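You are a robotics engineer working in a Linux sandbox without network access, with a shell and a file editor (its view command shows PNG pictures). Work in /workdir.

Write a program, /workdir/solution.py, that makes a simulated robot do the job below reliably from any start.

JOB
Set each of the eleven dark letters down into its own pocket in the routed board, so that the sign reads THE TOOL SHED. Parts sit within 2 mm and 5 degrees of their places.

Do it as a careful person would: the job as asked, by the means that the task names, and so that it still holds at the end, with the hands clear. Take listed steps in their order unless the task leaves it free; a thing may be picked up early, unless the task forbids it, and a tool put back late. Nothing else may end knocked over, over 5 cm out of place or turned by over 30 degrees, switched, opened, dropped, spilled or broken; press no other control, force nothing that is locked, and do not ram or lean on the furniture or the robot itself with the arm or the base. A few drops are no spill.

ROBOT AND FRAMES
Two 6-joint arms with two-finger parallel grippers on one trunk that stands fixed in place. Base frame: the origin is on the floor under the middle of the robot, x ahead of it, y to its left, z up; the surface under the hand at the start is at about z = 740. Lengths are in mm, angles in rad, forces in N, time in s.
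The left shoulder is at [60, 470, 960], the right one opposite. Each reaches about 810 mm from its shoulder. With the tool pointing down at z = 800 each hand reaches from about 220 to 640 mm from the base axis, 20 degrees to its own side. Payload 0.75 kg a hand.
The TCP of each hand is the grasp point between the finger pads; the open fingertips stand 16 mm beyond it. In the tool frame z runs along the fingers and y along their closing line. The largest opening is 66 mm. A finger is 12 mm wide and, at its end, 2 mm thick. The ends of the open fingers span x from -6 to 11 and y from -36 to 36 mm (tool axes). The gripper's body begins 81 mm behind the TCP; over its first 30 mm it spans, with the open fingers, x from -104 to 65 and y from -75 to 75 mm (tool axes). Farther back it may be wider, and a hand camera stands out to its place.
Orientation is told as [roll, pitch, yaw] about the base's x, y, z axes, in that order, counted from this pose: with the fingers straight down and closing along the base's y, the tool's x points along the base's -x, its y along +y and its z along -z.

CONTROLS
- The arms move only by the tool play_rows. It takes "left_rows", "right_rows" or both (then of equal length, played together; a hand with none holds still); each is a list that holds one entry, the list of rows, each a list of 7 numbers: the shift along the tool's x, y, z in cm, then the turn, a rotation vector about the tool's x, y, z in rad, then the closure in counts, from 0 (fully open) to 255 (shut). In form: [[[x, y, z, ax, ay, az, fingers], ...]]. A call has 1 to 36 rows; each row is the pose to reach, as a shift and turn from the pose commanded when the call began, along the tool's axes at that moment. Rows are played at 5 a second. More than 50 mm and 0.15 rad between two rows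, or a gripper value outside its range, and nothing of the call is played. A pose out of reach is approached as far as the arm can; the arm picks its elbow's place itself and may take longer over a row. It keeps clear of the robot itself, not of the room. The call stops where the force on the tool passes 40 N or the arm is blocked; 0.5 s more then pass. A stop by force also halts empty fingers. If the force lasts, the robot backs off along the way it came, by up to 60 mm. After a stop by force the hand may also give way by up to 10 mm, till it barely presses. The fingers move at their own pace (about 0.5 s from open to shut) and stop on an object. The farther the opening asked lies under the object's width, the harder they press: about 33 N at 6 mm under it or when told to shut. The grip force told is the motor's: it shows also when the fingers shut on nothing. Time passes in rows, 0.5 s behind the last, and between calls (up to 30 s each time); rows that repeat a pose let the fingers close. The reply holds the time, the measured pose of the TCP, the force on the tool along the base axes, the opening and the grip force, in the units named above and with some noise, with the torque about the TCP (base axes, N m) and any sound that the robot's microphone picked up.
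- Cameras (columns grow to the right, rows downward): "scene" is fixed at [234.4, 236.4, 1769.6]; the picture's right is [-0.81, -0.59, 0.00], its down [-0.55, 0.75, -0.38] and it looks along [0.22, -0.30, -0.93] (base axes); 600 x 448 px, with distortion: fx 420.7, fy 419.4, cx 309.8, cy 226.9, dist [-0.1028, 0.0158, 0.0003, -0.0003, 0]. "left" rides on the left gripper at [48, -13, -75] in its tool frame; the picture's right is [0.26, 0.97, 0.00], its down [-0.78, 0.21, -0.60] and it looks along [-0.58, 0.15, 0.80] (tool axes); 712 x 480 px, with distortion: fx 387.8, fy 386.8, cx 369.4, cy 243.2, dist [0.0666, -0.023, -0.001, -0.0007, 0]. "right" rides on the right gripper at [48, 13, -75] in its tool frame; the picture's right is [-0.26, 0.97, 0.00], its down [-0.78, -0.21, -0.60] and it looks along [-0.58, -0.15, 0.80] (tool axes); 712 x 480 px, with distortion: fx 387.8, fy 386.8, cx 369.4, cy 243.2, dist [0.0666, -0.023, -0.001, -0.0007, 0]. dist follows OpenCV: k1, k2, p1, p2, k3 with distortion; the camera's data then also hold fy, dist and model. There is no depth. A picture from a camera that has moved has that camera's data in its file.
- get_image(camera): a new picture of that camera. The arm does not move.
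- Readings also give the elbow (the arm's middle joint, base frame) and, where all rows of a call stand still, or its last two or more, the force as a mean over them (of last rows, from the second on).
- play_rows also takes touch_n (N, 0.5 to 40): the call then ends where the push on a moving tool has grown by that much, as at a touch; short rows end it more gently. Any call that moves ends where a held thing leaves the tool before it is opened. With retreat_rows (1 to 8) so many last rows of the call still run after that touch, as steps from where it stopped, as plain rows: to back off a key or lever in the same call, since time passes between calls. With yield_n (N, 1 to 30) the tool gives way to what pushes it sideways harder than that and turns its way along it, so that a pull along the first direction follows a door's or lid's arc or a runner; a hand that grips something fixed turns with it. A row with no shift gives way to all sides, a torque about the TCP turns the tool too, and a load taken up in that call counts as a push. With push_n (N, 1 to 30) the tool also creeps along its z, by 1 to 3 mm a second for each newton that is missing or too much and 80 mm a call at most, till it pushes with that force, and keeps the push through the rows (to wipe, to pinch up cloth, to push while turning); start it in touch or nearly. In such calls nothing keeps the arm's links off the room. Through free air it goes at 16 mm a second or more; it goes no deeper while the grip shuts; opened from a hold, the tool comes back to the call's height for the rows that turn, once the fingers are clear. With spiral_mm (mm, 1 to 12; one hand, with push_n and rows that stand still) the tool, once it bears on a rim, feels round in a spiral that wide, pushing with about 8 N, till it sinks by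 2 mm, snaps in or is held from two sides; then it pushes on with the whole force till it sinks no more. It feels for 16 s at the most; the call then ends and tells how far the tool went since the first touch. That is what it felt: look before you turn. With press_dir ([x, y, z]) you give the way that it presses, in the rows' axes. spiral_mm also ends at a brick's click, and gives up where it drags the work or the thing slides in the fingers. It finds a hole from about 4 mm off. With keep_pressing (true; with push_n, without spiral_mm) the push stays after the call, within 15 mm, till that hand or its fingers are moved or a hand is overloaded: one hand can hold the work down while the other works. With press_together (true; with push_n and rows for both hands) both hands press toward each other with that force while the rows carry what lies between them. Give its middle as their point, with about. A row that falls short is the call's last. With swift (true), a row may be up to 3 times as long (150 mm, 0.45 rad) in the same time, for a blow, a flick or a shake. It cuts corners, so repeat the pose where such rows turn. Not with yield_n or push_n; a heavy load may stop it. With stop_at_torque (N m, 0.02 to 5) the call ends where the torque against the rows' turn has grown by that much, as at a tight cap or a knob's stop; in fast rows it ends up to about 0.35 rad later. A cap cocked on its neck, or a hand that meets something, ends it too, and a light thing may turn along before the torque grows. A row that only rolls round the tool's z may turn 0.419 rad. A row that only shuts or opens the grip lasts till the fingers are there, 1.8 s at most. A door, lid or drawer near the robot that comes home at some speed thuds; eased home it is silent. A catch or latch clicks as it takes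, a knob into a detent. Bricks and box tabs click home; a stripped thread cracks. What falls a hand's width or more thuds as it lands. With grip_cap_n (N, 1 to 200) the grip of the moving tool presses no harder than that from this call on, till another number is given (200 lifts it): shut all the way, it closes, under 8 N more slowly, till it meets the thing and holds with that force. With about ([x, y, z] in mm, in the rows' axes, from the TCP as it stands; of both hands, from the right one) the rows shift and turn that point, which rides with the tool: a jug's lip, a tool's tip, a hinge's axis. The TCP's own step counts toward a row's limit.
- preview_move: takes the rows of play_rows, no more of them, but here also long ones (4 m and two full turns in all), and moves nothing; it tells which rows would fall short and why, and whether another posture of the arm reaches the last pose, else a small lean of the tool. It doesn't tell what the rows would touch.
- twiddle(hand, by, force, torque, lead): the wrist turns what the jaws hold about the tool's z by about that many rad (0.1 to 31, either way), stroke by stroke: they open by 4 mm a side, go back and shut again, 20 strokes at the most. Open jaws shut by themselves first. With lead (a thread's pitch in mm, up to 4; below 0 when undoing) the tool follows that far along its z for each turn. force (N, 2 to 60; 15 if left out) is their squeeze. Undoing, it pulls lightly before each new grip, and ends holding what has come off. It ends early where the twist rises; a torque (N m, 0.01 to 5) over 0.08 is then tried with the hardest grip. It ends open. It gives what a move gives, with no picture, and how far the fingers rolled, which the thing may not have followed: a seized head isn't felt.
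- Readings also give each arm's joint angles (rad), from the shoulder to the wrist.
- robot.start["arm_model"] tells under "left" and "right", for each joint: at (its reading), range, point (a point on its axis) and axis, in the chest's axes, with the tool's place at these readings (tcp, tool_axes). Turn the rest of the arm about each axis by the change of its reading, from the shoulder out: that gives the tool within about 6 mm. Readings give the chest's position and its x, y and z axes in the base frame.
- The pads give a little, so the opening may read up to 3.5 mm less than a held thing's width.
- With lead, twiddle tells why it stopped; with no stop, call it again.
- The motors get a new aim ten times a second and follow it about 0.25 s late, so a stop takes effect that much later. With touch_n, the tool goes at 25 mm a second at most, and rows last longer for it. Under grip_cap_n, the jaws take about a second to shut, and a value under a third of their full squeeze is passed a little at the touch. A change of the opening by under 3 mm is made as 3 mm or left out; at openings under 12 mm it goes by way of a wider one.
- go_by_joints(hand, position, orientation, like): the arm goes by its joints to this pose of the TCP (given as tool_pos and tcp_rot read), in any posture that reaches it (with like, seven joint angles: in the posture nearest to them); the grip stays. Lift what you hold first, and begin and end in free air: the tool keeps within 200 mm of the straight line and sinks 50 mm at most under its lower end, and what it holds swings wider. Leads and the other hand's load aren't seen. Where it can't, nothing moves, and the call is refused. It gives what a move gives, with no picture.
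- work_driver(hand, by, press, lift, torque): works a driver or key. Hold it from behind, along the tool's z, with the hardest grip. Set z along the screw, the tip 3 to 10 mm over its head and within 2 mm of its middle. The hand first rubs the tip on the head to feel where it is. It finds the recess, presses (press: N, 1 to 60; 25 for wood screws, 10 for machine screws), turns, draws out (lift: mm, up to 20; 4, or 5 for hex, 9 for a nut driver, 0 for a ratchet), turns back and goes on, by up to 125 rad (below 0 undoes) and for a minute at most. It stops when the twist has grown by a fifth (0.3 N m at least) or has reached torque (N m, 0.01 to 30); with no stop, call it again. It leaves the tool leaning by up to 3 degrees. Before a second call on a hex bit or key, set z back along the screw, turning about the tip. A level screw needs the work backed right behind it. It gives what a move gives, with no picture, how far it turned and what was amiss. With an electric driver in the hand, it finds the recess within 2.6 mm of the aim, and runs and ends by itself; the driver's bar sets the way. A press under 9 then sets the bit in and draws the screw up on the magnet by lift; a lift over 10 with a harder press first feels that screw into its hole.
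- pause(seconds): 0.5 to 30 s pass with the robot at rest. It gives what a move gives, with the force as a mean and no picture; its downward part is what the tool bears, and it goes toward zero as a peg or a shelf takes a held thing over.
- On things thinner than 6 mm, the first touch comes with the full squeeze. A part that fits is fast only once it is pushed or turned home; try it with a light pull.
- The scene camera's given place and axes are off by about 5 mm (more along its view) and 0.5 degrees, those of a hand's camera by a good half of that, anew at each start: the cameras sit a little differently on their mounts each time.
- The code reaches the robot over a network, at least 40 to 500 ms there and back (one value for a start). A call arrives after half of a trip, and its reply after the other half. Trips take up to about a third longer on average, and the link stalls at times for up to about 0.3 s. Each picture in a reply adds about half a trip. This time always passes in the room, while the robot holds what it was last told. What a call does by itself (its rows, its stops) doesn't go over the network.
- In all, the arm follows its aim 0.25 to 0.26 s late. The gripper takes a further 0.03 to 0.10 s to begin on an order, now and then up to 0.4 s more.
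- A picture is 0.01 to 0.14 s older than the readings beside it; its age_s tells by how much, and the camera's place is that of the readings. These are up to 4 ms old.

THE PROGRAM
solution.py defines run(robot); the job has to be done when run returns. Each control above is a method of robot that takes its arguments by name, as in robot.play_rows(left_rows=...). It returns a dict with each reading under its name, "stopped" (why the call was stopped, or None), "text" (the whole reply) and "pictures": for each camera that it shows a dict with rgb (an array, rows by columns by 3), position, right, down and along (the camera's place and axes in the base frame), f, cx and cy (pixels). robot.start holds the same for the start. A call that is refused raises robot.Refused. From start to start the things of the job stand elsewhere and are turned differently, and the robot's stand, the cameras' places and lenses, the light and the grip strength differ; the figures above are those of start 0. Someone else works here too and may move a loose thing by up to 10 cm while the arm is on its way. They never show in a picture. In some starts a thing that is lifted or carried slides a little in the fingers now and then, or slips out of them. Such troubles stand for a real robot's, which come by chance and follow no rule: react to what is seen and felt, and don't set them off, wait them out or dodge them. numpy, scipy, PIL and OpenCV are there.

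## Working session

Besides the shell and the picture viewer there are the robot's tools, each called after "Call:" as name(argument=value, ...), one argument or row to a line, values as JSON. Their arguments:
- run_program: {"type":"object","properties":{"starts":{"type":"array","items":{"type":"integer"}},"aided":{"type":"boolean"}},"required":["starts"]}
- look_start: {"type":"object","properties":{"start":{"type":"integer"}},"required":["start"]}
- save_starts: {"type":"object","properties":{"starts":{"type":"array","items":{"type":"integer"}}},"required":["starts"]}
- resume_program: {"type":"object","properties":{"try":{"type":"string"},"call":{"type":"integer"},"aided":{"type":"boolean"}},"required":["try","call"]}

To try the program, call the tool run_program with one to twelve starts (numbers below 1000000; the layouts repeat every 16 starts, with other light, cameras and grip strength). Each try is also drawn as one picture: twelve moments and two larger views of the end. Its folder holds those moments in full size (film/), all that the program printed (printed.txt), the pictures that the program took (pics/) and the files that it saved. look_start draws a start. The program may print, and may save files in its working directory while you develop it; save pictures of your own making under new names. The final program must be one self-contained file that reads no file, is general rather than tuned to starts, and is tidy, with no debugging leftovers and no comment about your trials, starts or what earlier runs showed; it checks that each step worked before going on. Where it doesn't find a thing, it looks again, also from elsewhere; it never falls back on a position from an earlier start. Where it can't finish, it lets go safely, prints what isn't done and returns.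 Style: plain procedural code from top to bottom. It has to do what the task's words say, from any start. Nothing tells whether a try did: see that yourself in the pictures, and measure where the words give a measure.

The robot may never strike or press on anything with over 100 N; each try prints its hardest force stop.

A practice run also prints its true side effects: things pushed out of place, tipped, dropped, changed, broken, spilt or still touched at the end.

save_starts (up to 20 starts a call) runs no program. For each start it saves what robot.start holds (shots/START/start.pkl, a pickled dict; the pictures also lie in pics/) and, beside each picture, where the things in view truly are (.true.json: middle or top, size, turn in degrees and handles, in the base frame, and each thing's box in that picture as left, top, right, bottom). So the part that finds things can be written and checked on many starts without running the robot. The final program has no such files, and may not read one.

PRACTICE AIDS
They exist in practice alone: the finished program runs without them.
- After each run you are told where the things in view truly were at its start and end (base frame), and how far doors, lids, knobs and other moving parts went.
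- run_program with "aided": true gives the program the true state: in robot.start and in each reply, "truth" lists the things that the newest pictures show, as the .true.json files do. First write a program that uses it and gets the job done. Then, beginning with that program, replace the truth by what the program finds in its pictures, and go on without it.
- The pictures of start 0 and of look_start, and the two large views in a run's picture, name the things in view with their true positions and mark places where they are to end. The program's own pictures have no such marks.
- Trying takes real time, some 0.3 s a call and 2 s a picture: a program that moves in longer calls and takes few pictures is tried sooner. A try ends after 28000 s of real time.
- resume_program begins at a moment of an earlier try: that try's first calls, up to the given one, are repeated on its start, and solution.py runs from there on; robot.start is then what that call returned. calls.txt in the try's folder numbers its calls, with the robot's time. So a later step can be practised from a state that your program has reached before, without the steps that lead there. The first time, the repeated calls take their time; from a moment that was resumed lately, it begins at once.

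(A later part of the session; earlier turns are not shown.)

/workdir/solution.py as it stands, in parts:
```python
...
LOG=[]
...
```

View /workdir/runs/003_start0/film.png

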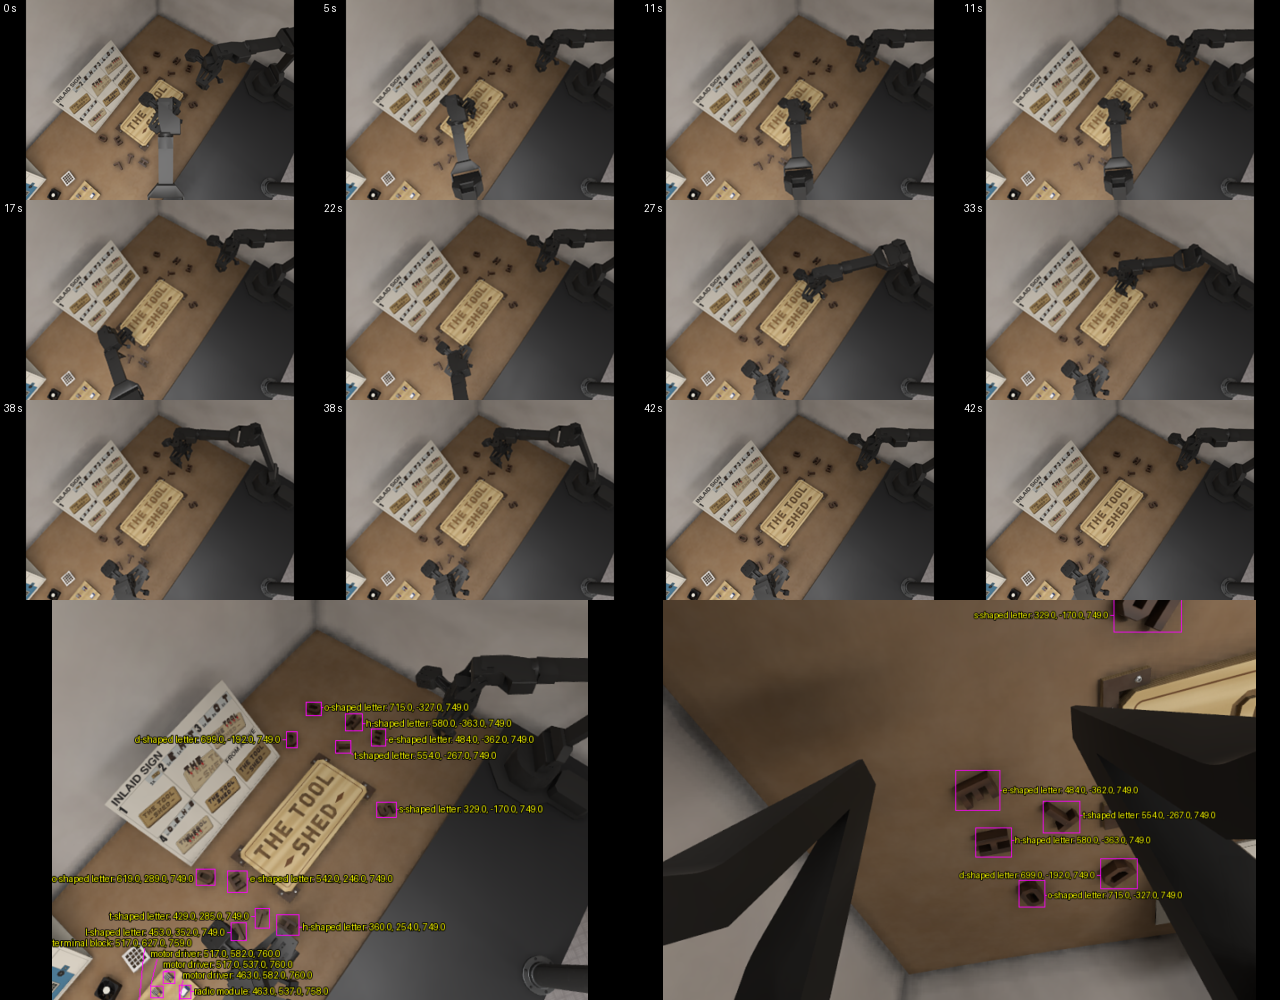

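```bash
cd /workdir; cat > dev/mont.py <<'EOF'
import sys, cv2, numpy as np
out=sys.argv[1]; cols=int(sys.argv[2]); fs=sys.argv[3:]
ims=[]
for f in fs:
    im=cv2.imread(f); im=cv2.resize(im,(712,480)) if im.shape[:2]!=(480,712) else im
    cv2.putText(im,f.split('/')[-1],(5,470),0,0.6,(0,255,255),1)
    ims.append(im)
while len(ims)%cols: ims.append(ims[0]*0)
cv2.imwrite(out,np.vstack([np.hstack(ims[i:i+cols]) for i in range(0,len(ims),cols)]))
EOF
P=runs/003_start0/pics; python3 dev/mont.py pics/a.png 2 $P/003_left.png $P/007_left.png $P/010_left.png $P/014_left.png $P/017_left.png $P/020_left.png;  python3 dev/mont.py pics/b.png 2 $P/024_left.png $P/027_left.png $P/030_left.png $P/038_right.png $P/042_right.png $P/049_right.png
```

```text
(no output)
```

View /workdir/pics/a.png

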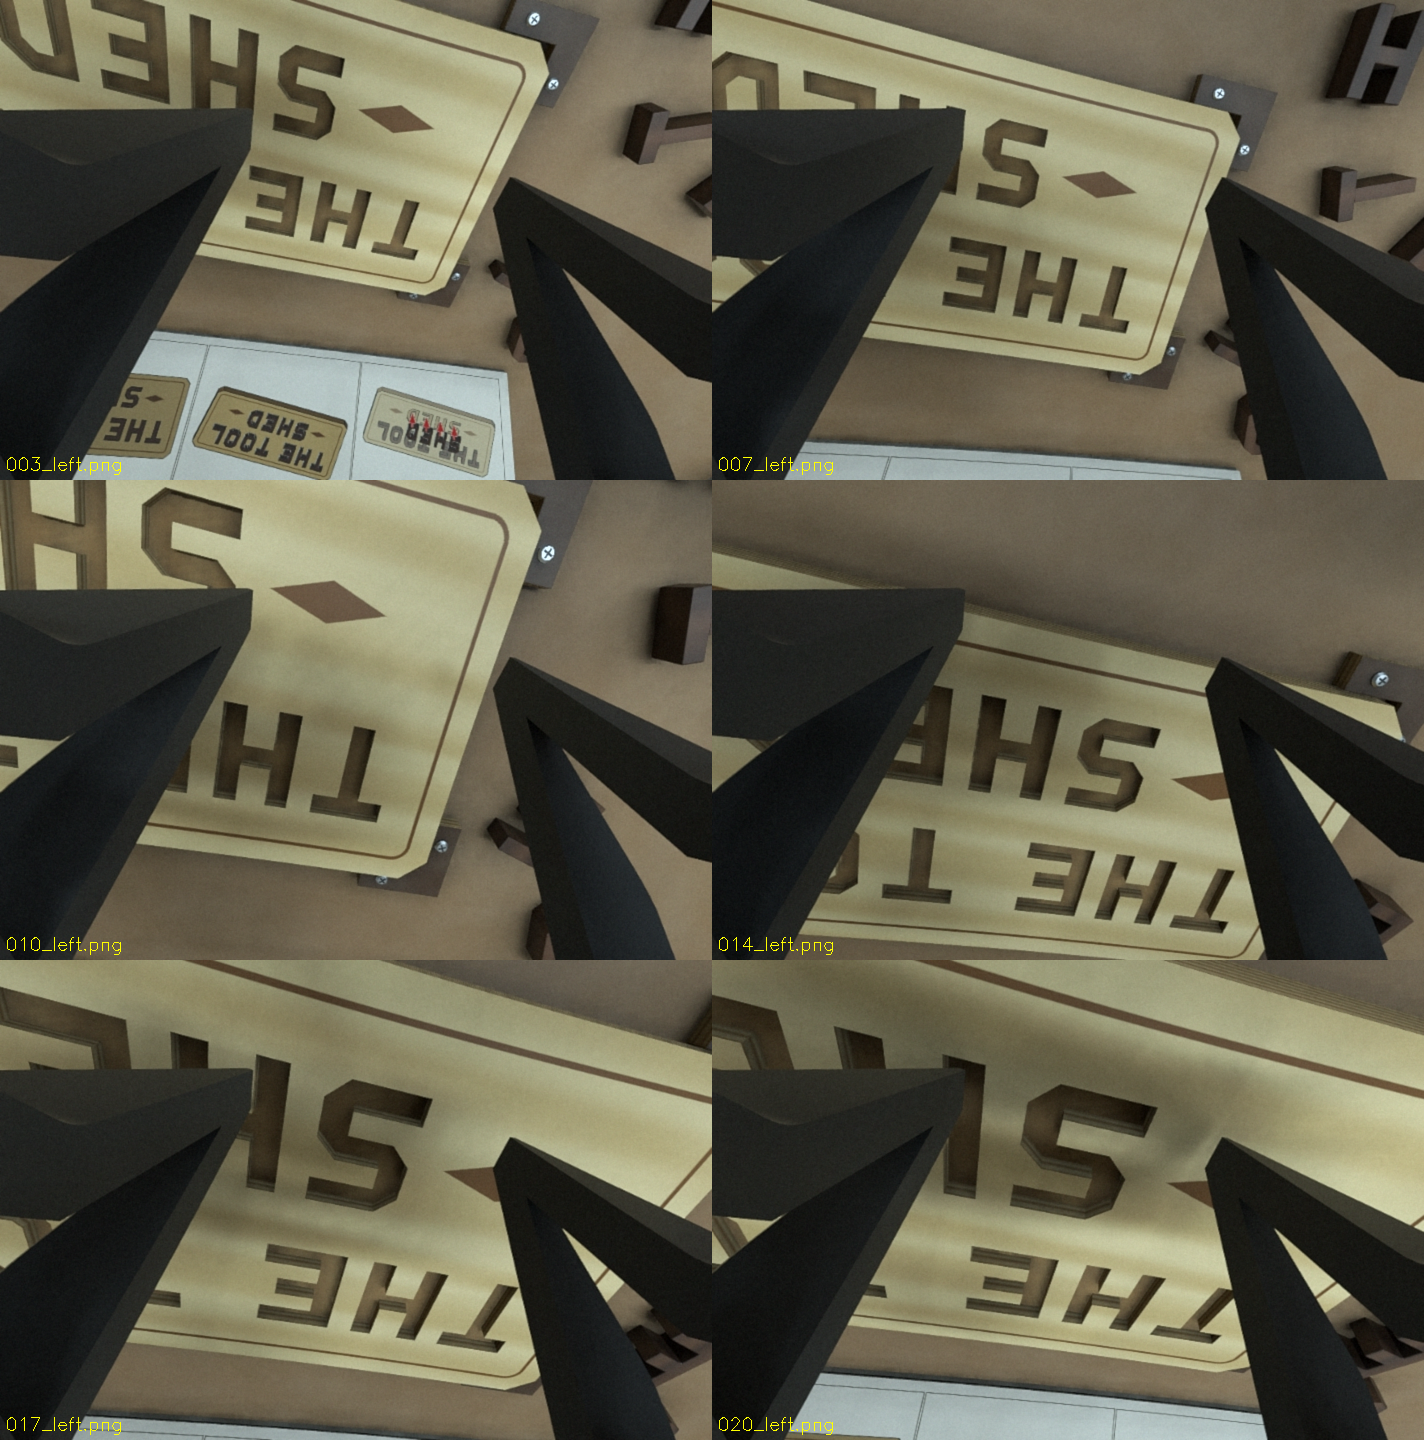

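View /workdir/pics/b.png

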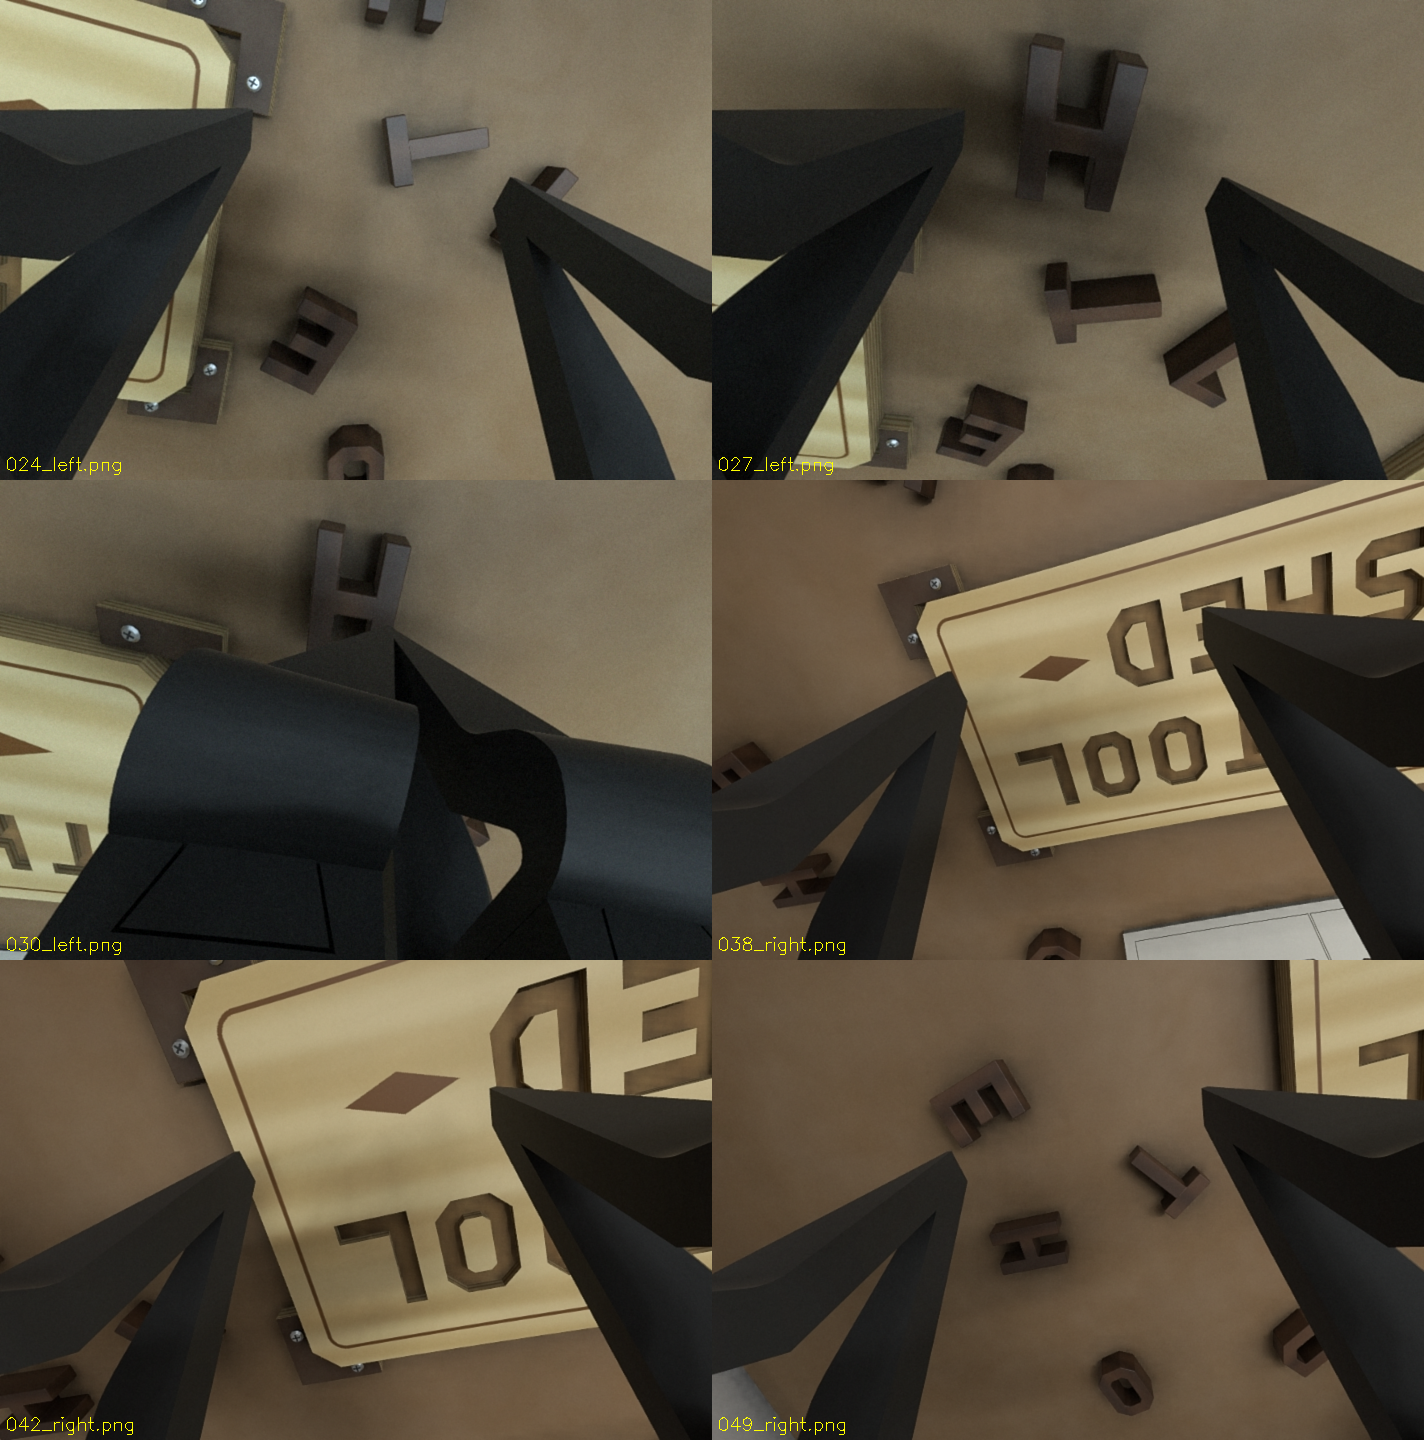

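```bash
cd /workdir; cat > dev/u.py <<'EOF'
import numpy as np, cv2, json, pickle
from scipy.spatial.transform import Rotation as Rot
def rv(v): return Rot.from_rotvec(v).as_matrix()
def logr(R): return Rot.from_matrix(R).as_rotvec()
def load(f):
    d=json.load(open(f.replace('.png','.json')))
    d['rgb']=cv2.imread(f)[:,:,::-1].copy()
    return d
def camof(d):
    R=np.array([d['right'],d['down'],d['along']],float).T
    u,s,vt=np.linalg.svd(R); R=u@vt
    return dict(R=R,p=np.array(d['position'],float),f=np.array([d['f'],d['fy']]),c=np.array([d['cx'],d['cy']]),k=np.array(d['dist'],float))
def proj(cam,P):
    q=(np.asarray(P,float)-cam['p'])@cam['R']
    z=np.maximum(q[...,2],1e-3)
    x=q[...,0]/z;y=q[...,1]/z
    k1,k2,p1,p2,k3=cam['k']
    r2=np.minimum(x*x+y*y,2.0)
    g=1+r2*(k1+r2*(k2+r2*k3))
    return np.stack([x*g+2*p1*x*y+p2*(r2+2*x*x), y*g+p1*(r2+2*y*y)+2*p2*x*y],-1)*cam['f']+cam['c']
def rect(rgb,cam,z,u0,u1,v0,v1,s):
    u,v=np.meshgrid(np.arange(u0,u1,1/s),np.arange(v1,v0,-1/s))
    P=np.stack([495+v,-u,np.full_like(u,z)],-1)
    m=proj(cam,P).astype(np.float32)
    return cv2.remap(rgb,m[...,0],m[...,1],cv2.INTER_CUBIC)
EOF
cat > dev/t1.py <<'EOF'
from u import *
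P='../runs/003_start0/pics/'
out=[]
for f in ['003_left','007_left','038_right']:
    d=load(P+f+'.png'); c=camof(d)
    im=rect(d['rgb'],c,758,-210,210,-105,105,3)
    for u in range(-200,201,20): cv2.line(im,((u+210)*3,0),((u+210)*3,8),(255,0,0)); cv2.putText(im,str(u),((u+210)*3,20),0,0.35,(255,0,0))
    for v in range(-100,101,20): cv2.line(im,(0,(105-v)*3),(8,(105-v)*3),(255,0,0)); cv2.putText(im,str(v),(10,(105-v)*3),0,0.35,(255,0,0))
    cv2.rectangle(im,(60,45),(1200,585),(0,255,0))
    out.append(im)
cv2.imwrite('../pics/a.png',np.vstack(out)[:,:,::-1])
EOF
cd dev; python3 t1.py
```

```text
(no output)
```

View /workdir/pics/a.png

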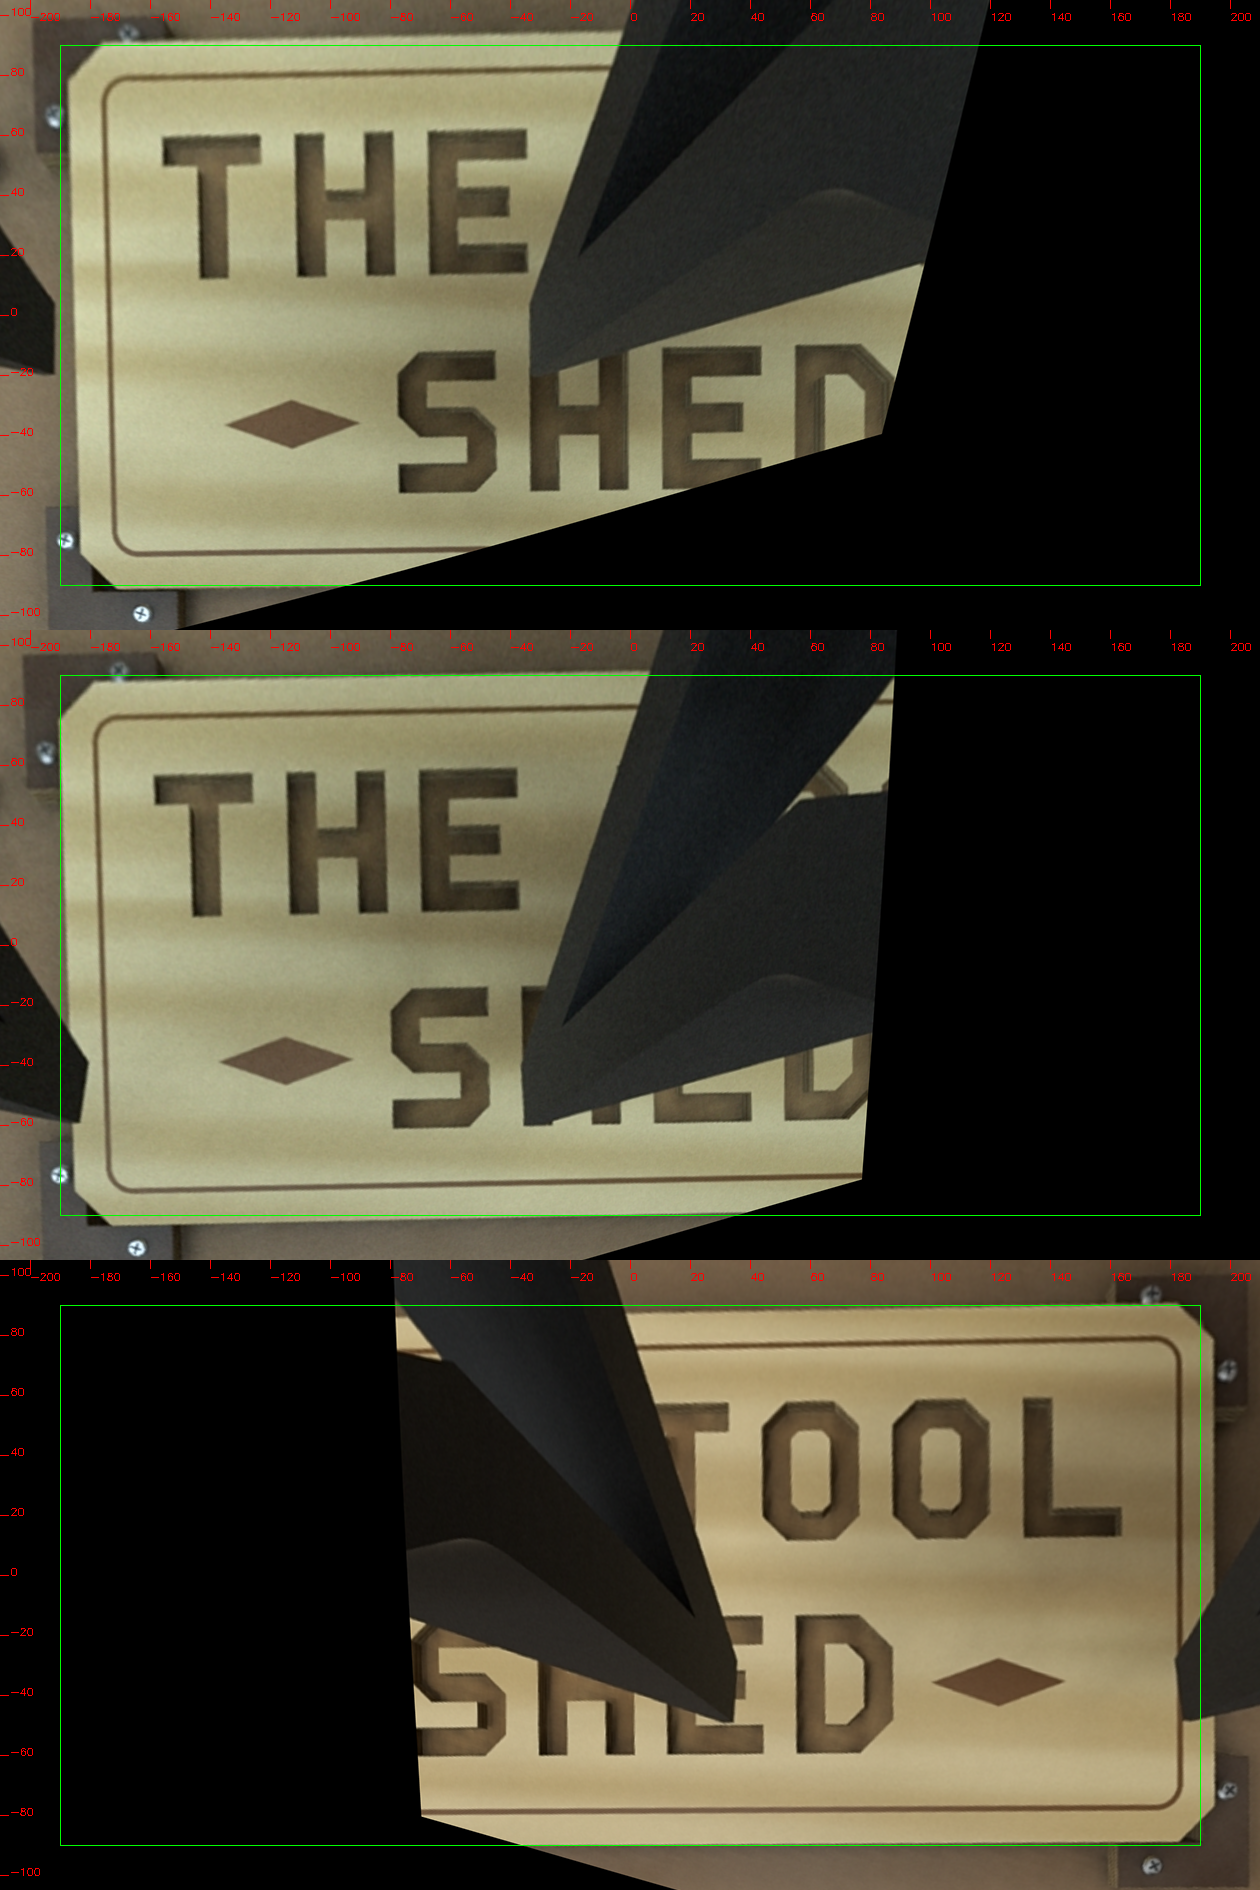

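```bash
cd /workdir/dev; cat > ba.py <<'EOF'
from u import *
from scipy.ndimage import map_coordinates, gaussian_filter
from scipy.optimize import least_squares
import sys
def shapes(w=16.6,h=23.6,s=9.6):
    a=w-s; b=h-s; m=s/2; c=8; ci=3; cd=10; cdi=5
    S={}
    S['T']=[[(-m,-h),(m,-h),(m,b),(w,b),(w,h),(-w,h),(-w,b),(-m,b)]]
    S['H']=[[(-w,-h),(-a,-h),(-a,-m),(a,-m),(a,-h),(w,-h),(w,h),(a,h),(a,m),(-a,m),(-a,h),(-w,h)]]
    S['E']=[[(-w,-h),(w,-h),(w,-b),(-a,-b),(-a,-m),(10.5,-m),(10.5,m),(-a,m),(-a,b),(w,b),(w,h),(-w,h)]]
    S['L']=[[(-w,-h),(w,-h),(w,-b),(-a,-b),(-a,h),(-w,h)]]
    S['O']=[[(-w+c,-h),(w-c,-h),(w,-h+c),(w,h-c),(w-c,h),(-w+c,h),(-w,h-c),(-w,-h+c)],
            [(-a+ci,-b),(a-ci,-b),(a,-b+ci),(a,b-ci),(a-ci,b),(-a+ci,b),(-a,b-ci),(-a,-b+ci)][::-1]]
    S['D']=[[(-w,-h),(w-cd,-h),(w,-h+cd),(w,h-cd),(w-cd,h),(-w,h)],
            [(-a,-b),(a-cdi,-b),(a,-b+cdi),(a,b-cdi),(a-cdi,b),(-a,b)][::-1]]
    c=7
    S['S']=[[(-w,-h),(w-c,-h),(w,-h+c),(w,m-c),(w-c,m),(-a,m),(-a,b),(w,b),(w,h),(-w+c,h),(-w,h-c),(-w,-m+c),(-w+c,-m),(a,-m),(a,-b),(-w,-b)]]
    S['dia']=[[(-22,0),(0,-8),(22,0),(0,8)]]
    S['out']=[[(-178,-90),(178,-90),(190,-78),(190,78),(178,90),(-178,90),(-190,78),(-190,-78)][::-1]]
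    return S
S=shapes()
POCK=[('T',-143,35.5),('H',-99,35.5),('E',-55,35.5),('T',11,35.5),('O',55,35.5),('O',99,35.5),('L',143,35.5),('S',-66,-35.5),('H',-22,-35.5),('E',22,-35.5),('D',66,-35.5),('dia',-118,-35.5),('dia',118,-35.5),('out',0,0)]
EID={}
pts=[];nrm=[];eid=[];pid=[]
def addedge(key,k,a,b,cu,cv_,step=1.5):
    a=np.array(a,float);b=np.array(b,float);L=np.linalg.norm(b-a);t=(b-a)/L;n=np.array([t[1],-t[0]])
    e=EID.setdefault(key,(len(EID),a,b,n))[0]
    for s in np.linspace(1.2,L-1.2,max(2,int(L/step))):
        pts.append(a+t*s+[cu,cv_]);nrm.append(n);eid.append(e);pid.append(k)
for k,(n,cu,cv_) in enumerate(POCK):
    for j,poly in enumerate(S[n]):
        for i in range(len(poly)):
            addedge((n,j,i),k,poly[i],poly[(i+1)%len(poly)],cu,cv_,4 if n=='out' else 1.5)
for j,(X,Y,sg) in enumerate([(179,79,1),(177,77,-1)]):
    for i,(a,b) in enumerate([((-165,-Y),(165,-Y)),((X,-65),(X,65)),((165,Y),(-165,Y)),((-X,65),(-X,-65))]):
        addedge(('line',j,i),13,*((a,b) if sg>0 else (b,a)),0,0,4)
pts=np.array(pts);nrm=np.array(nrm);eid=np.array(eid);pid=np.array(pid)
def W(uv): return np.stack([495+uv[:,1],-uv[:,0],np.full(len(uv),758.)],-1)
def pert(c,x):
    c=dict(c); c['R']=rv(x[3:]*0.01)@c['R']; c['p']=c['p']+x[:3]; return c
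def measure(g,c,uv,n,rad,dark):
    a=proj(c,W(uv)); t=proj(c,W(uv+0.1*np.stack([-n[:,1],n[:,0]],1)))-a; b=proj(c,W(uv+0.1*n))-a
    m=np.stack([t[:,1],-t[:,0]],1); m/=np.linalg.norm(m,axis=1)[:,None]; m*=np.sign((m*b).sum(1))[:,None]
    s=np.arange(-rad-1,rad+1.01,0.25)
    q=a[:,None]+s[None,:,None]*m[:,None]
    v=map_coordinates(g,[q[...,1],q[...,0]],order=3,prefilter=False,mode='nearest')
    dk=map_coordinates(dark,[q[...,1],q[...,0]],order=0,cval=1).max(1)
    d=(v[:,4:]-v[:,:-4]); ss=s[2:-2]
    i=np.clip(d.argmax(1),1,d.shape[1]-2); r=np.arange(len(i))
    y0,y1,y2=d[r,i-1],d[r,i],d[r,i+1]
    off=ss[i]+0.25*np.clip(0.5*(y0-y2)/np.minimum(y0-2*y1+y2,-1e-6),-1,1)
    ok=(y1>8)&(dk==0)&(abs(off)<rad)&(((W(uv)-c['p'])@c['R'])[:,2]>20)
    return a+off[:,None]*m,m,ok
P='../runs/003_start0/pics/'
files=['003_left','007_left','010_left','014_left','017_left','020_left','035_right','038_right','042_right','045_right']
D=[load(P+f+'.png') for f in files]; C0=[camof(d) for d in D]
def fmask(side):
    m=np.zeros((480,712),np.uint8)
    if side=='left': pl=[[(0,103),(258,103),(258,158),(75,480),(0,480)],[(510,170),(712,295),(712,480),(548,480),(486,208)]]
    else: pl=[[(712,132),(484,120),(484,170),(655,480),(712,480)],[(243,184),(0,290),(0,480),(212,480),(263,222)]]
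    for p in pl: cv2.fillPoly(m,[np.array(p)],1)
    return m
G=[gaussian_filter(d['rgb'][...,:2].astype(float).mean(2),0.6) for d in D]
M=[fmask(f.split('_')[1]) for f in files]
X=np.zeros((len(D),6)); E=np.zeros(len(EID)); PO=np.zeros((len(POCK),2))
for k in range(len(D)):
    best=None
    for dx in np.arange(-8,9,2.):
      for dy in np.arange(-8,9,2.):
        c=pert(C0[k],np.array([dx,dy,0,0,0,0]))
        a=proj(c,W(pts+nrm*1.5));b=proj(c,W(pts-nrm*1.5))
        ok=(map_coordinates(M[k],a.T[::-1],order=0,cval=1)+map_coordinates(M[k],b.T[::-1],order=0,cval=1))==0
        s=(map_coordinates(G[k],a.T[::-1],order=1)-map_coordinates(G[k],b.T[::-1],order=1))[ok].mean()
        if best is None or s>best[0]: best=(s,dx,dy)
    X[k,:2]=best[1:]
    for rad in [8,6,4,3,2]:
        q,m,ok=measure(G[k],pert(C0[k],X[k]),pts,nrm,rad,M[k])
        X[k]=least_squares(lambda x:((proj(pert(C0[k],x),W(pts[ok]))-q[ok])*m[ok]).sum(1),X[k],loss='cauchy',f_scale=rad/4).x
for it,rad in enumerate([4,3,2,2]):
    cur=lambda E,PO: pts+nrm*E[eid][:,None]+PO[pid]
    obs=[measure(G[k],pert(C0[k],X[k]),cur(E,PO),nrm,rad,M[k]) for k in range(len(D))]
    oe=[v[0] for kk,v in EID.items() if kk[0]=='out' and kk[2]%2==0]
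    def un(z): return z[:X.size].reshape(-1,6),z[X.size:X.size+len(E)],z[X.size+len(E):].reshape(-1,2)
    def f(z):
        x,e,po=un(z); uv=cur(e,po)
        r=[((proj(pert(C0[k],x[k]),W(uv[ok]))-q[ok])*m[ok]).sum(1) for k,(q,m,ok) in enumerate(obs)]
        return np.concatenate(r+[e*0.05,e[oe]*30,po.ravel()*0.05,po[13]*30,po[[0,1,2,4,6,7,10,11]].ravel()*0.3])
    r=least_squares(f,np.concatenate([X.ravel(),E,PO.ravel()]),loss='soft_l1',f_scale=0.4,max_nfev=12)
    X,E,PO=un(r.x); print('rms',np.median(abs(r.fun))*1.48,len(r.fun))
np.set_printoptions(precision=2,suppress=True,linewidth=200)
for f,x in zip(files,X): print(f,x[:3],np.degrees(x[3:]*0.01))
for k,p in enumerate(POCK): print(p,PO[k])
for key,(e,a,b,n) in EID.items():
    k=[i for i,p in enumerate(POCK) if p[0]==key[0]]
    o=PO[k[0]] if k else np.zeros(2)
    print(key,'n',n,'d=%.2f'%((a+o)@n+E[e]),'(%.2f)'%(E[e]+o@n))
pickle.dump([pert(C0[k],X[k]) for k in range(len(D))],open('ba_cams.pkl','wb'))
EOF
time python3 ba.py
```

```text
rms 0.1099972925214343 10608
rms 0.10400208945259347 10685
rms 0.10422179318386583 10730
rms 0.10512130686579647 10735
003_left [5.77 3.69 2.24] [ 0.54  1.56 -0.78]
007_left [7.09 3.86 2.48] [-0.08  1.43 -1.2 ]
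010_left [7.21 3.24 2.78] [-0.2   1.6  -0.97]
014_left [7.7  4.   1.62] [ 0.42  1.58 -0.89]
017_left [6.51 3.7  0.72] [ 0.67  1.74 -0.56]
020_left [6.8  4.53 1.12] [ 1.03  1.43 -0.18]
035_right [-0.24  2.01  3.2 ] [ 0.99  0.4  -0.46]
038_right [0.8  2.   3.39] [ 0.9   0.33 -0.35]
042_right [0.58 1.84 3.43] [ 1.11  0.28 -0.55]
045_right [0.71 2.01 3.3 ] [ 0.94  0.5  -0.48]
('T', -143, 35.5) [0.02 0.03]
('H', -99, 35.5) [0.01 0.08]
('E', -55, 35.5) [0.02 0.08]
('T', 11, 35.5) [-0.17  0.01]
('O', 55, 35.5) [-0.01  0.08]
('O', 99, 35.5) [-0.04  0.1 ]
('L', 143, 35.5) [0.   0.05]
('S', -66, -35.5) [ 0.   -0.09]
('H', -22, -35.5) [-0.12 -0.88]
('E', 22, -35.5) [-0.09 -0.86]
('D', 66, -35.5) [-0.09 -0.07]
('dia', -118, -35.5) [ 0.01 -0.03]
('dia', 118, -35.5) [-0.4  -0.03]
('out', 0, 0) [ 0. -0.]
('T', 0, 0) n [ 0. -1.] d=22.90 (-0.70)
('T', 0, 1) n [ 1. -0.] d=5.02 (0.22)
('T', 0, 2) n [ 0. -1.] d=-14.06 (-0.06)
('T', 0, 3) n [ 1. -0.] d=16.50 (-0.10)
('T', 0, 4) n [0. 1.] d=23.85 (0.25)
('T', 0, 5) n [-1. -0.] d=16.21 (-0.39)
('T', 0, 6) n [ 0. -1.] d=-14.09 (-0.09)
('T', 0, 7) n [-1. -0.] d=4.74 (-0.06)
('H', 0, 0) n [ 0. -1.] d=22.92 (-0.68)
('H', 0, 1) n [ 1. -0.] d=-6.50 (0.50)
('H', 0, 2) n [ 0. -1.] d=4.47 (-0.33)
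('H', 0, 3) n [-1. -0.] d=-6.68 (0.32)
('H', 0, 4) n [ 0. -1.] d=22.93 (-0.67)
('H', 0, 5) n [ 1. -0.] d=16.48 (-0.12)
('H', 0, 6) n [0. 1.] d=23.84 (0.24)
('H', 0, 7) n [-1. -0.] d=-6.71 (0.29)
('H', 0, 8) n [0. 1.] d=5.38 (0.58)
('H', 0, 9) n [ 1. -0.] d=-6.49 (0.51)
('H', 0, 10) n [0. 1.] d=23.85 (0.25)
('H', 0, 11) n [-1. -0.] d=16.29 (-0.31)
('E', 0, 0) n [ 0. -1.] d=22.96 (-0.64)
('E', 0, 1) n [ 1. -0.] d=16.40 (-0.20)
('E', 0, 2) n [0. 1.] d=-13.11 (0.89)
('E', 0, 3) n [ 1. -0.] d=-6.53 (0.47)
('E', 0, 4) n [ 0. -1.] d=4.47 (-0.33)
('E', 0, 5) n [ 1. -0.] d=10.40 (-0.10)
('E', 0, 6) n [0. 1.] d=5.38 (0.58)
('E', 0, 7) n [ 1. -0.] d=-6.55 (0.45)
('E', 0, 8) n [ 0. -1.] d=-14.04 (-0.04)
('E', 0, 9) n [ 1. -0.] d=16.41 (-0.19)
('E', 0, 10) n [0. 1.] d=23.85 (0.25)
('E', 0, 11) n [-1. -0.] d=16.35 (-0.25)
('O', 0, 0) n [ 0. -1.] d=22.94 (-0.66)
('O', 0, 1) n [ 0.71 -0.71] d=21.95 (-0.81)
('O', 0, 2) n [ 1. -0.] d=16.31 (-0.29)
('O', 0, 3) n [0.71 0.71] d=22.59 (-0.17)
('O', 0, 4) n [0. 1.] d=23.85 (0.25)
('O', 0, 5) n [-0.71  0.71] d=22.63 (-0.14)
('O', 0, 6) n [-1. -0.] d=16.45 (-0.15)
('O', 0, 7) n [-0.71 -0.71] d=22.05 (-0.72)
('O', 1, 0) n [ 1. -0.] d=-6.67 (0.33)
('O', 1, 1) n [ 0.71 -0.71] d=-12.69 (0.04)
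('O', 1, 2) n [ 0. -1.] d=-14.03 (-0.03)
('O', 1, 3) n [-0.71 -0.71] d=-12.56 (0.16)
('O', 1, 4) n [-1. -0.] d=-6.53 (0.47)
('O', 1, 5) n [-0.71  0.71] d=-11.95 (0.78)
('O', 1, 6) n [0. 1.] d=-13.13 (0.87)
('O', 1, 7) n [0.71 0.71] d=-12.02 (0.70)
('L', 0, 0) n [ 0. -1.] d=22.91 (-0.69)
('L', 0, 1) n [ 1. -0.] d=16.32 (-0.28)
('L', 0, 2) n [0. 1.] d=-13.07 (0.93)
('L', 0, 3) n [ 1. -0.] d=-6.73 (0.27)
('L', 0, 4) n [0. 1.] d=23.89 (0.29)
('L', 0, 5) n [-1. -0.] d=16.52 (-0.08)
('S', 0, 0) n [ 0. -1.] d=23.90 (0.30)
('S', 0, 1) n [ 0.71 -0.71] d=23.39 (-0.09)
('S', 0, 2) n [ 1. -0.] d=16.40 (-0.20)
('S', 0, 3) n [0.71 0.71] d=9.62 (-0.56)
('S', 0, 4) n [0. 1.] d=4.43 (-0.37)
('S', 0, 5) n [ 1. -0.] d=-6.55 (0.45)
('S', 0, 6) n [ 0. -1.] d=-13.05 (0.95)
('S', 0, 7) n [ 1. -0.] d=16.39 (-0.21)
('S', 0, 8) n [0. 1.] d=22.90 (-0.70)
('S', 0, 9) n [-0.71  0.71] d=22.64 (-0.84)
('S', 0, 10) n [-1. -0.] d=16.36 (-0.24)
('S', 0, 11) n [-0.71 -0.71] d=10.29 (0.10)
('S', 0, 12) n [ 0. -1.] d=5.42 (0.62)
('S', 0, 13) n [-1. -0.] d=-6.59 (0.41)
('S', 0, 14) n [0. 1.] d=-14.06 (-0.06)
('S', 0, 15) n [-1. -0.] d=16.39 (-0.21)
('D', 0, 0) n [ 0. -1.] d=23.87 (0.27)
('D', 0, 1) n [ 0.71 -0.71] d=20.49 (-0.87)
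('D', 0, 2) n [ 1. -0.] d=16.32 (-0.28)
('D', 0, 3) n [0.71 0.71] d=19.79 (-1.57)
('D', 0, 4) n [0. 1.] d=22.87 (-0.73)
('D', 0, 5) n [-1. -0.] d=16.51 (-0.09)
('D', 1, 0) n [ 0. -1.] d=-13.04 (0.96)
('D', 1, 1) n [-0.71 -0.71] d=-9.77 (1.55)
('D', 1, 2) n [-1. -0.] d=-6.46 (0.54)
('D', 1, 3) n [-0.71  0.71] d=-10.46 (0.85)
('D', 1, 4) n [0. 1.] d=-14.01 (-0.01)
('D', 1, 5) n [ 1. -0.] d=-6.65 (0.35)
('dia', 0, 0) n [-0.34 -0.94] d=7.96 (0.44)
('dia', 0, 1) n [ 0.34 -0.94] d=8.08 (0.56)
('dia', 0, 2) n [0.34 0.94] d=7.44 (-0.08)
('dia', 0, 3) n [-0.34  0.94] d=7.29 (-0.23)
('out', 0, 0) n [ 1. -0.] d=-189.99 (0.01)
('out', 0, 1) n [ 0.71 -0.71] d=-189.53 (-0.03)
('out', 0, 2) n [ 0. -1.] d=-90.02 (-0.02)
('out', 0, 3) n [-0.71 -0.71] d=-189.58 (-0.08)
('out', 0, 4) n [-1. -0.] d=-189.99 (0.01)
('out', 0, 5) n [-0.71  0.71] d=-189.42 (0.08)
('out', 0, 6) n [0. 1.] d=-90.02 (-0.02)
('out', 0, 7) n [0.71 0.71] d=-189.51 (-0.00)
('line', 0, 0) n [ 0. -1.] d=79.37 (0.37)
('line', 0, 1) n [ 1. -0.] d=179.50 (0.50)
('line', 0, 2) n [0. 1.] d=79.56 (0.56)
('line', 0, 3) n [-1. -0.] d=179.21 (0.21)
('line', 1, 0) n [0. 1.] d=-77.47 (-0.47)
('line', 1, 1) n [-1. -0.] d=-177.55 (-0.55)
('line', 1, 2) n [ 0. -1.] d=-77.50 (-0.50)
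('line', 1, 3) n [ 1. -0.] d=-177.38 (-0.38)
real	0m13.883s
user	0m20.173s
sys	0m0.416s
```

```bash
cd /workdir/dev; cat > kin.py <<'EOF'
import numpy as np
from scipy.spatial.transform import Rotation as Rot
DOWN=np.diag([-1.,1.,-1.])
def rv(v): return Rot.from_rotvec(v).as_matrix()
def logr(R): return Rot.from_matrix(R).as_rotvec()
def pose(r,h):
    return np.array(r[h+'_tool_pos'],float), Rot.from_euler('xyz',r[h+'_tcp_rot']).as_matrix()@DOWN
def ori(yaw,lean):
    return rv([0,0,np.radians(yaw)])@rv([0,-np.radians(lean),0])@DOWN
SH={'left':np.array([60,470,960.]),'right':np.array([60,-470,960.])}
UP=np.hypot(300,59.55); UA=np.arctan2(59.55,300); FORE=300.; HAND=199.8
def Ry(a): c,s=np.cos(a),np.sin(a); return np.array([[c,0,s],[0,1,0],[-s,0,c]])
def Rz(a): c,s=np.cos(a),np.sin(a); return np.array([[c,-s,0],[s,c,0],[0,0,1]])
def fk(h,q):
    A=Rz(q[0]); B=A@Ry(q[1]+q[2])
    w=SH[h]+A@Ry(q[1]+UA)[:,2]*UP+B[:,2]*FORE
    R=B@Rz(q[3])@Ry(q[4])@Rz(q[5])
    return w+HAND*R[:,2],R
def ik(h,p,R):
    w=p-HAND*R[:,2]-SH[h]; r=np.hypot(w[0],w[1]); d=np.linalg.norm(w)
    if d>=UP+FORE: return None
    e=np.arccos((d*d-UP*UP-FORE*FORE)/(2*UP*FORE))
    q2=np.arctan2(r,w[2])-np.arctan2(FORE*np.sin(e),UP+FORE*np.cos(e))-UA
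    q=[np.arctan2(w[1],w[0]),q2,e+UA]
    M=(Rz(q[0])@Ry(q[1]+q[2])).T@R
    return np.array(q+[np.arctan2(M[1,2],M[0,2]),np.arccos(np.clip(M[2,2],-1,1)),np.arctan2(M[2,1],-M[2,0])])
def joints(r,h):
    q=np.array(r[h+'_joint angles'])[[0,1,3,4,5,6]]
    return q*([-1,1,1,-1,1,-1] if h=='left' else 1)
EOF
cat > t2.py <<'EOF'
from kin import *
import pickle
np.set_printoptions(precision=2,suppress=True,linewidth=200)
L=pickle.load(open('../runs/003_start0/log.pkl','rb'))
for t,r in L[::3]:
    if t=='snap': continue
    for h in SH:
        q=joints(r,h); p,R=pose(r,h); p2,R2=fk(h,q)
        print(h,p2-p,np.degrees(logr(R2@R.T)),(ik(h,p,R)-q)*1000)
print(L[3][1]['taken'], L[3][1]['truth'][:2])
EOF
python3 t2.py
```

```text
left [ 0.4   0.29 -0.13] [-0.02  0.03  0.05] [-1.21  0.04 -0.49  0.51  0.42 -0.31]
right [-0.1  -0.2  -0.13] [ 0.02  0.07 -0.06] [ 0.71  0.38 -0.93 -1.14  0.01 -0.29]
left [-0.01 -0.11 -0.2 ] [-0.01  0.03 -0.02] [ 0.03 -0.59 -0.12  0.45  0.29 -0.48]
right [-0.33  0.12 -0.08] [0.03 0.11 0.17] [ 0.01 -0.21 -0.09 -1.38 -1.06  3.2 ]
 [{'name': 't-shaped letter', 'centre': [554.0, -267.0, 749.0], 'size': [32.0, 46.0, 18.0], 'yaw': -52.0, 'tilt': 0, 'foot_top_z': [740.0, 758.0]}, {'name': 'h-shaped letter', 'centre': [360.0, 254.0, 749.0], 'size': [32.0, 46.0, 18.0], 'yaw': -86.0, 'tilt': 0, 'foot_top_z': [740.0, 758.0]}]
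```

```bash
cd /workdir; cat > dev/base1.py <<'EOF'
import cv2, pickle, time
np.set_printoptions(precision=2,suppress=True,linewidth=200)
S={};LOG=[];CMD={}
def rec(tag,r,**kw):
    LOG.append((tag,{k:v for k,v in r.items()},kw))
    S['r']={**S.get('r',{}),**r}
    return r
def goj(robot,h,p,R):
    e=Rot.from_matrix(R@DOWN).as_euler('xyz')
    CMD[h]=(np.array(p,float),R)
    r=rec('goj',robot.go_by_joints(hand=h,position=list(map(float,p)),orientation=list(map(float,e))),h=h,cmd=CMD[h])
    return r
def play(robot,h,poses,g,**kw):
    p0,R0=CMD[h]
    rows=[[*map(float,R0.T@(p-p0)/10),*map(float,logr(R0.T@R)),g] for p,R in poses]
    CMD[h]=poses[-1]
    return rec('play',robot.play_rows(**{h+'_rows':[rows]},**kw),h=h,cmd=CMD[h])
def line(robot,h,p,R,g,step=25,astep=0.1,hold=0,**kw):
    p0,R0=CMD[h]; p=np.array(p,float); w=logr(R0.T@R)
    n=int(max(1,np.ceil(np.linalg.norm(p-p0)/step),np.ceil(np.linalg.norm(w)/astep)))
    return play(robot,h,[(p0+(p-p0)*k/n,R0@rv(w*k/n)) for k in range(1,n+1)]+[(p,R)]*hold,g,**kw)
def snap(robot,c): return rec('snap',robot.get_image(camera=c),h=c)
def show(h,tag=''):
    r=S['r']; p,R=pose(r,h); pc,Rc=CMD[h]
    print(tag,h,'t',r['t'],'p-cmd',p-pc,'dq',(ik(h,p,R)-ik(h,pc,Rc))*1000,'F',r[h+'_ft_force'],r['stopped'])
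EOF
cat > dev/e2.py <<'EOF'
def run(robot):
    rec('start',robot.start)
    goj(robot,'right',[300,-330,1000],ori(0,0)); show('right')
    h='left'
    print(goj(robot,h,[490,100,830],ori(0,15))['text']); show(h)
    q0=ik(h,*CMD[h]); print(q0)
    A=np.array([.012,.016,-.016,.02,.02,.02])
    seq=list(np.arange(1,7)/6)+list(np.arange(5,-7,-1)/6)+list(np.arange(-5,7)/6)
    for s in seq:
        play(robot,h,[fk(h,q0+A*s)],0); show(h,'%.2f'%s); snap(robot,h)
    rec('pause',robot.pause(seconds=3)); show(h,'pause')
    line(robot,h,[350,250,850],ori(60,0),0); show(h)
    line(robot,h,[350,250,850],ori(-60,20),0); show(h)
    line(robot,h,[490,100,830],ori(0,15),0); show(h)
    rec('pause',robot.pause(seconds=3)); show(h,'pause')
    for rep in range(3):
        amp=np.array([.02,.025,.025,.03,.03,.03])
        play(robot,h,[fk(h,q0+amp*(1-k/16)*(-1)**(k//(1+rep%2))) for k in range(17)],0); show(h,'dither'); snap(robot,h)
    pickle.dump(LOG,open('log.pkl','wb'))
EOF
cat dev/kin.py dev/base1.py dev/e2.py > solution.py
```

```text
(no output)
```

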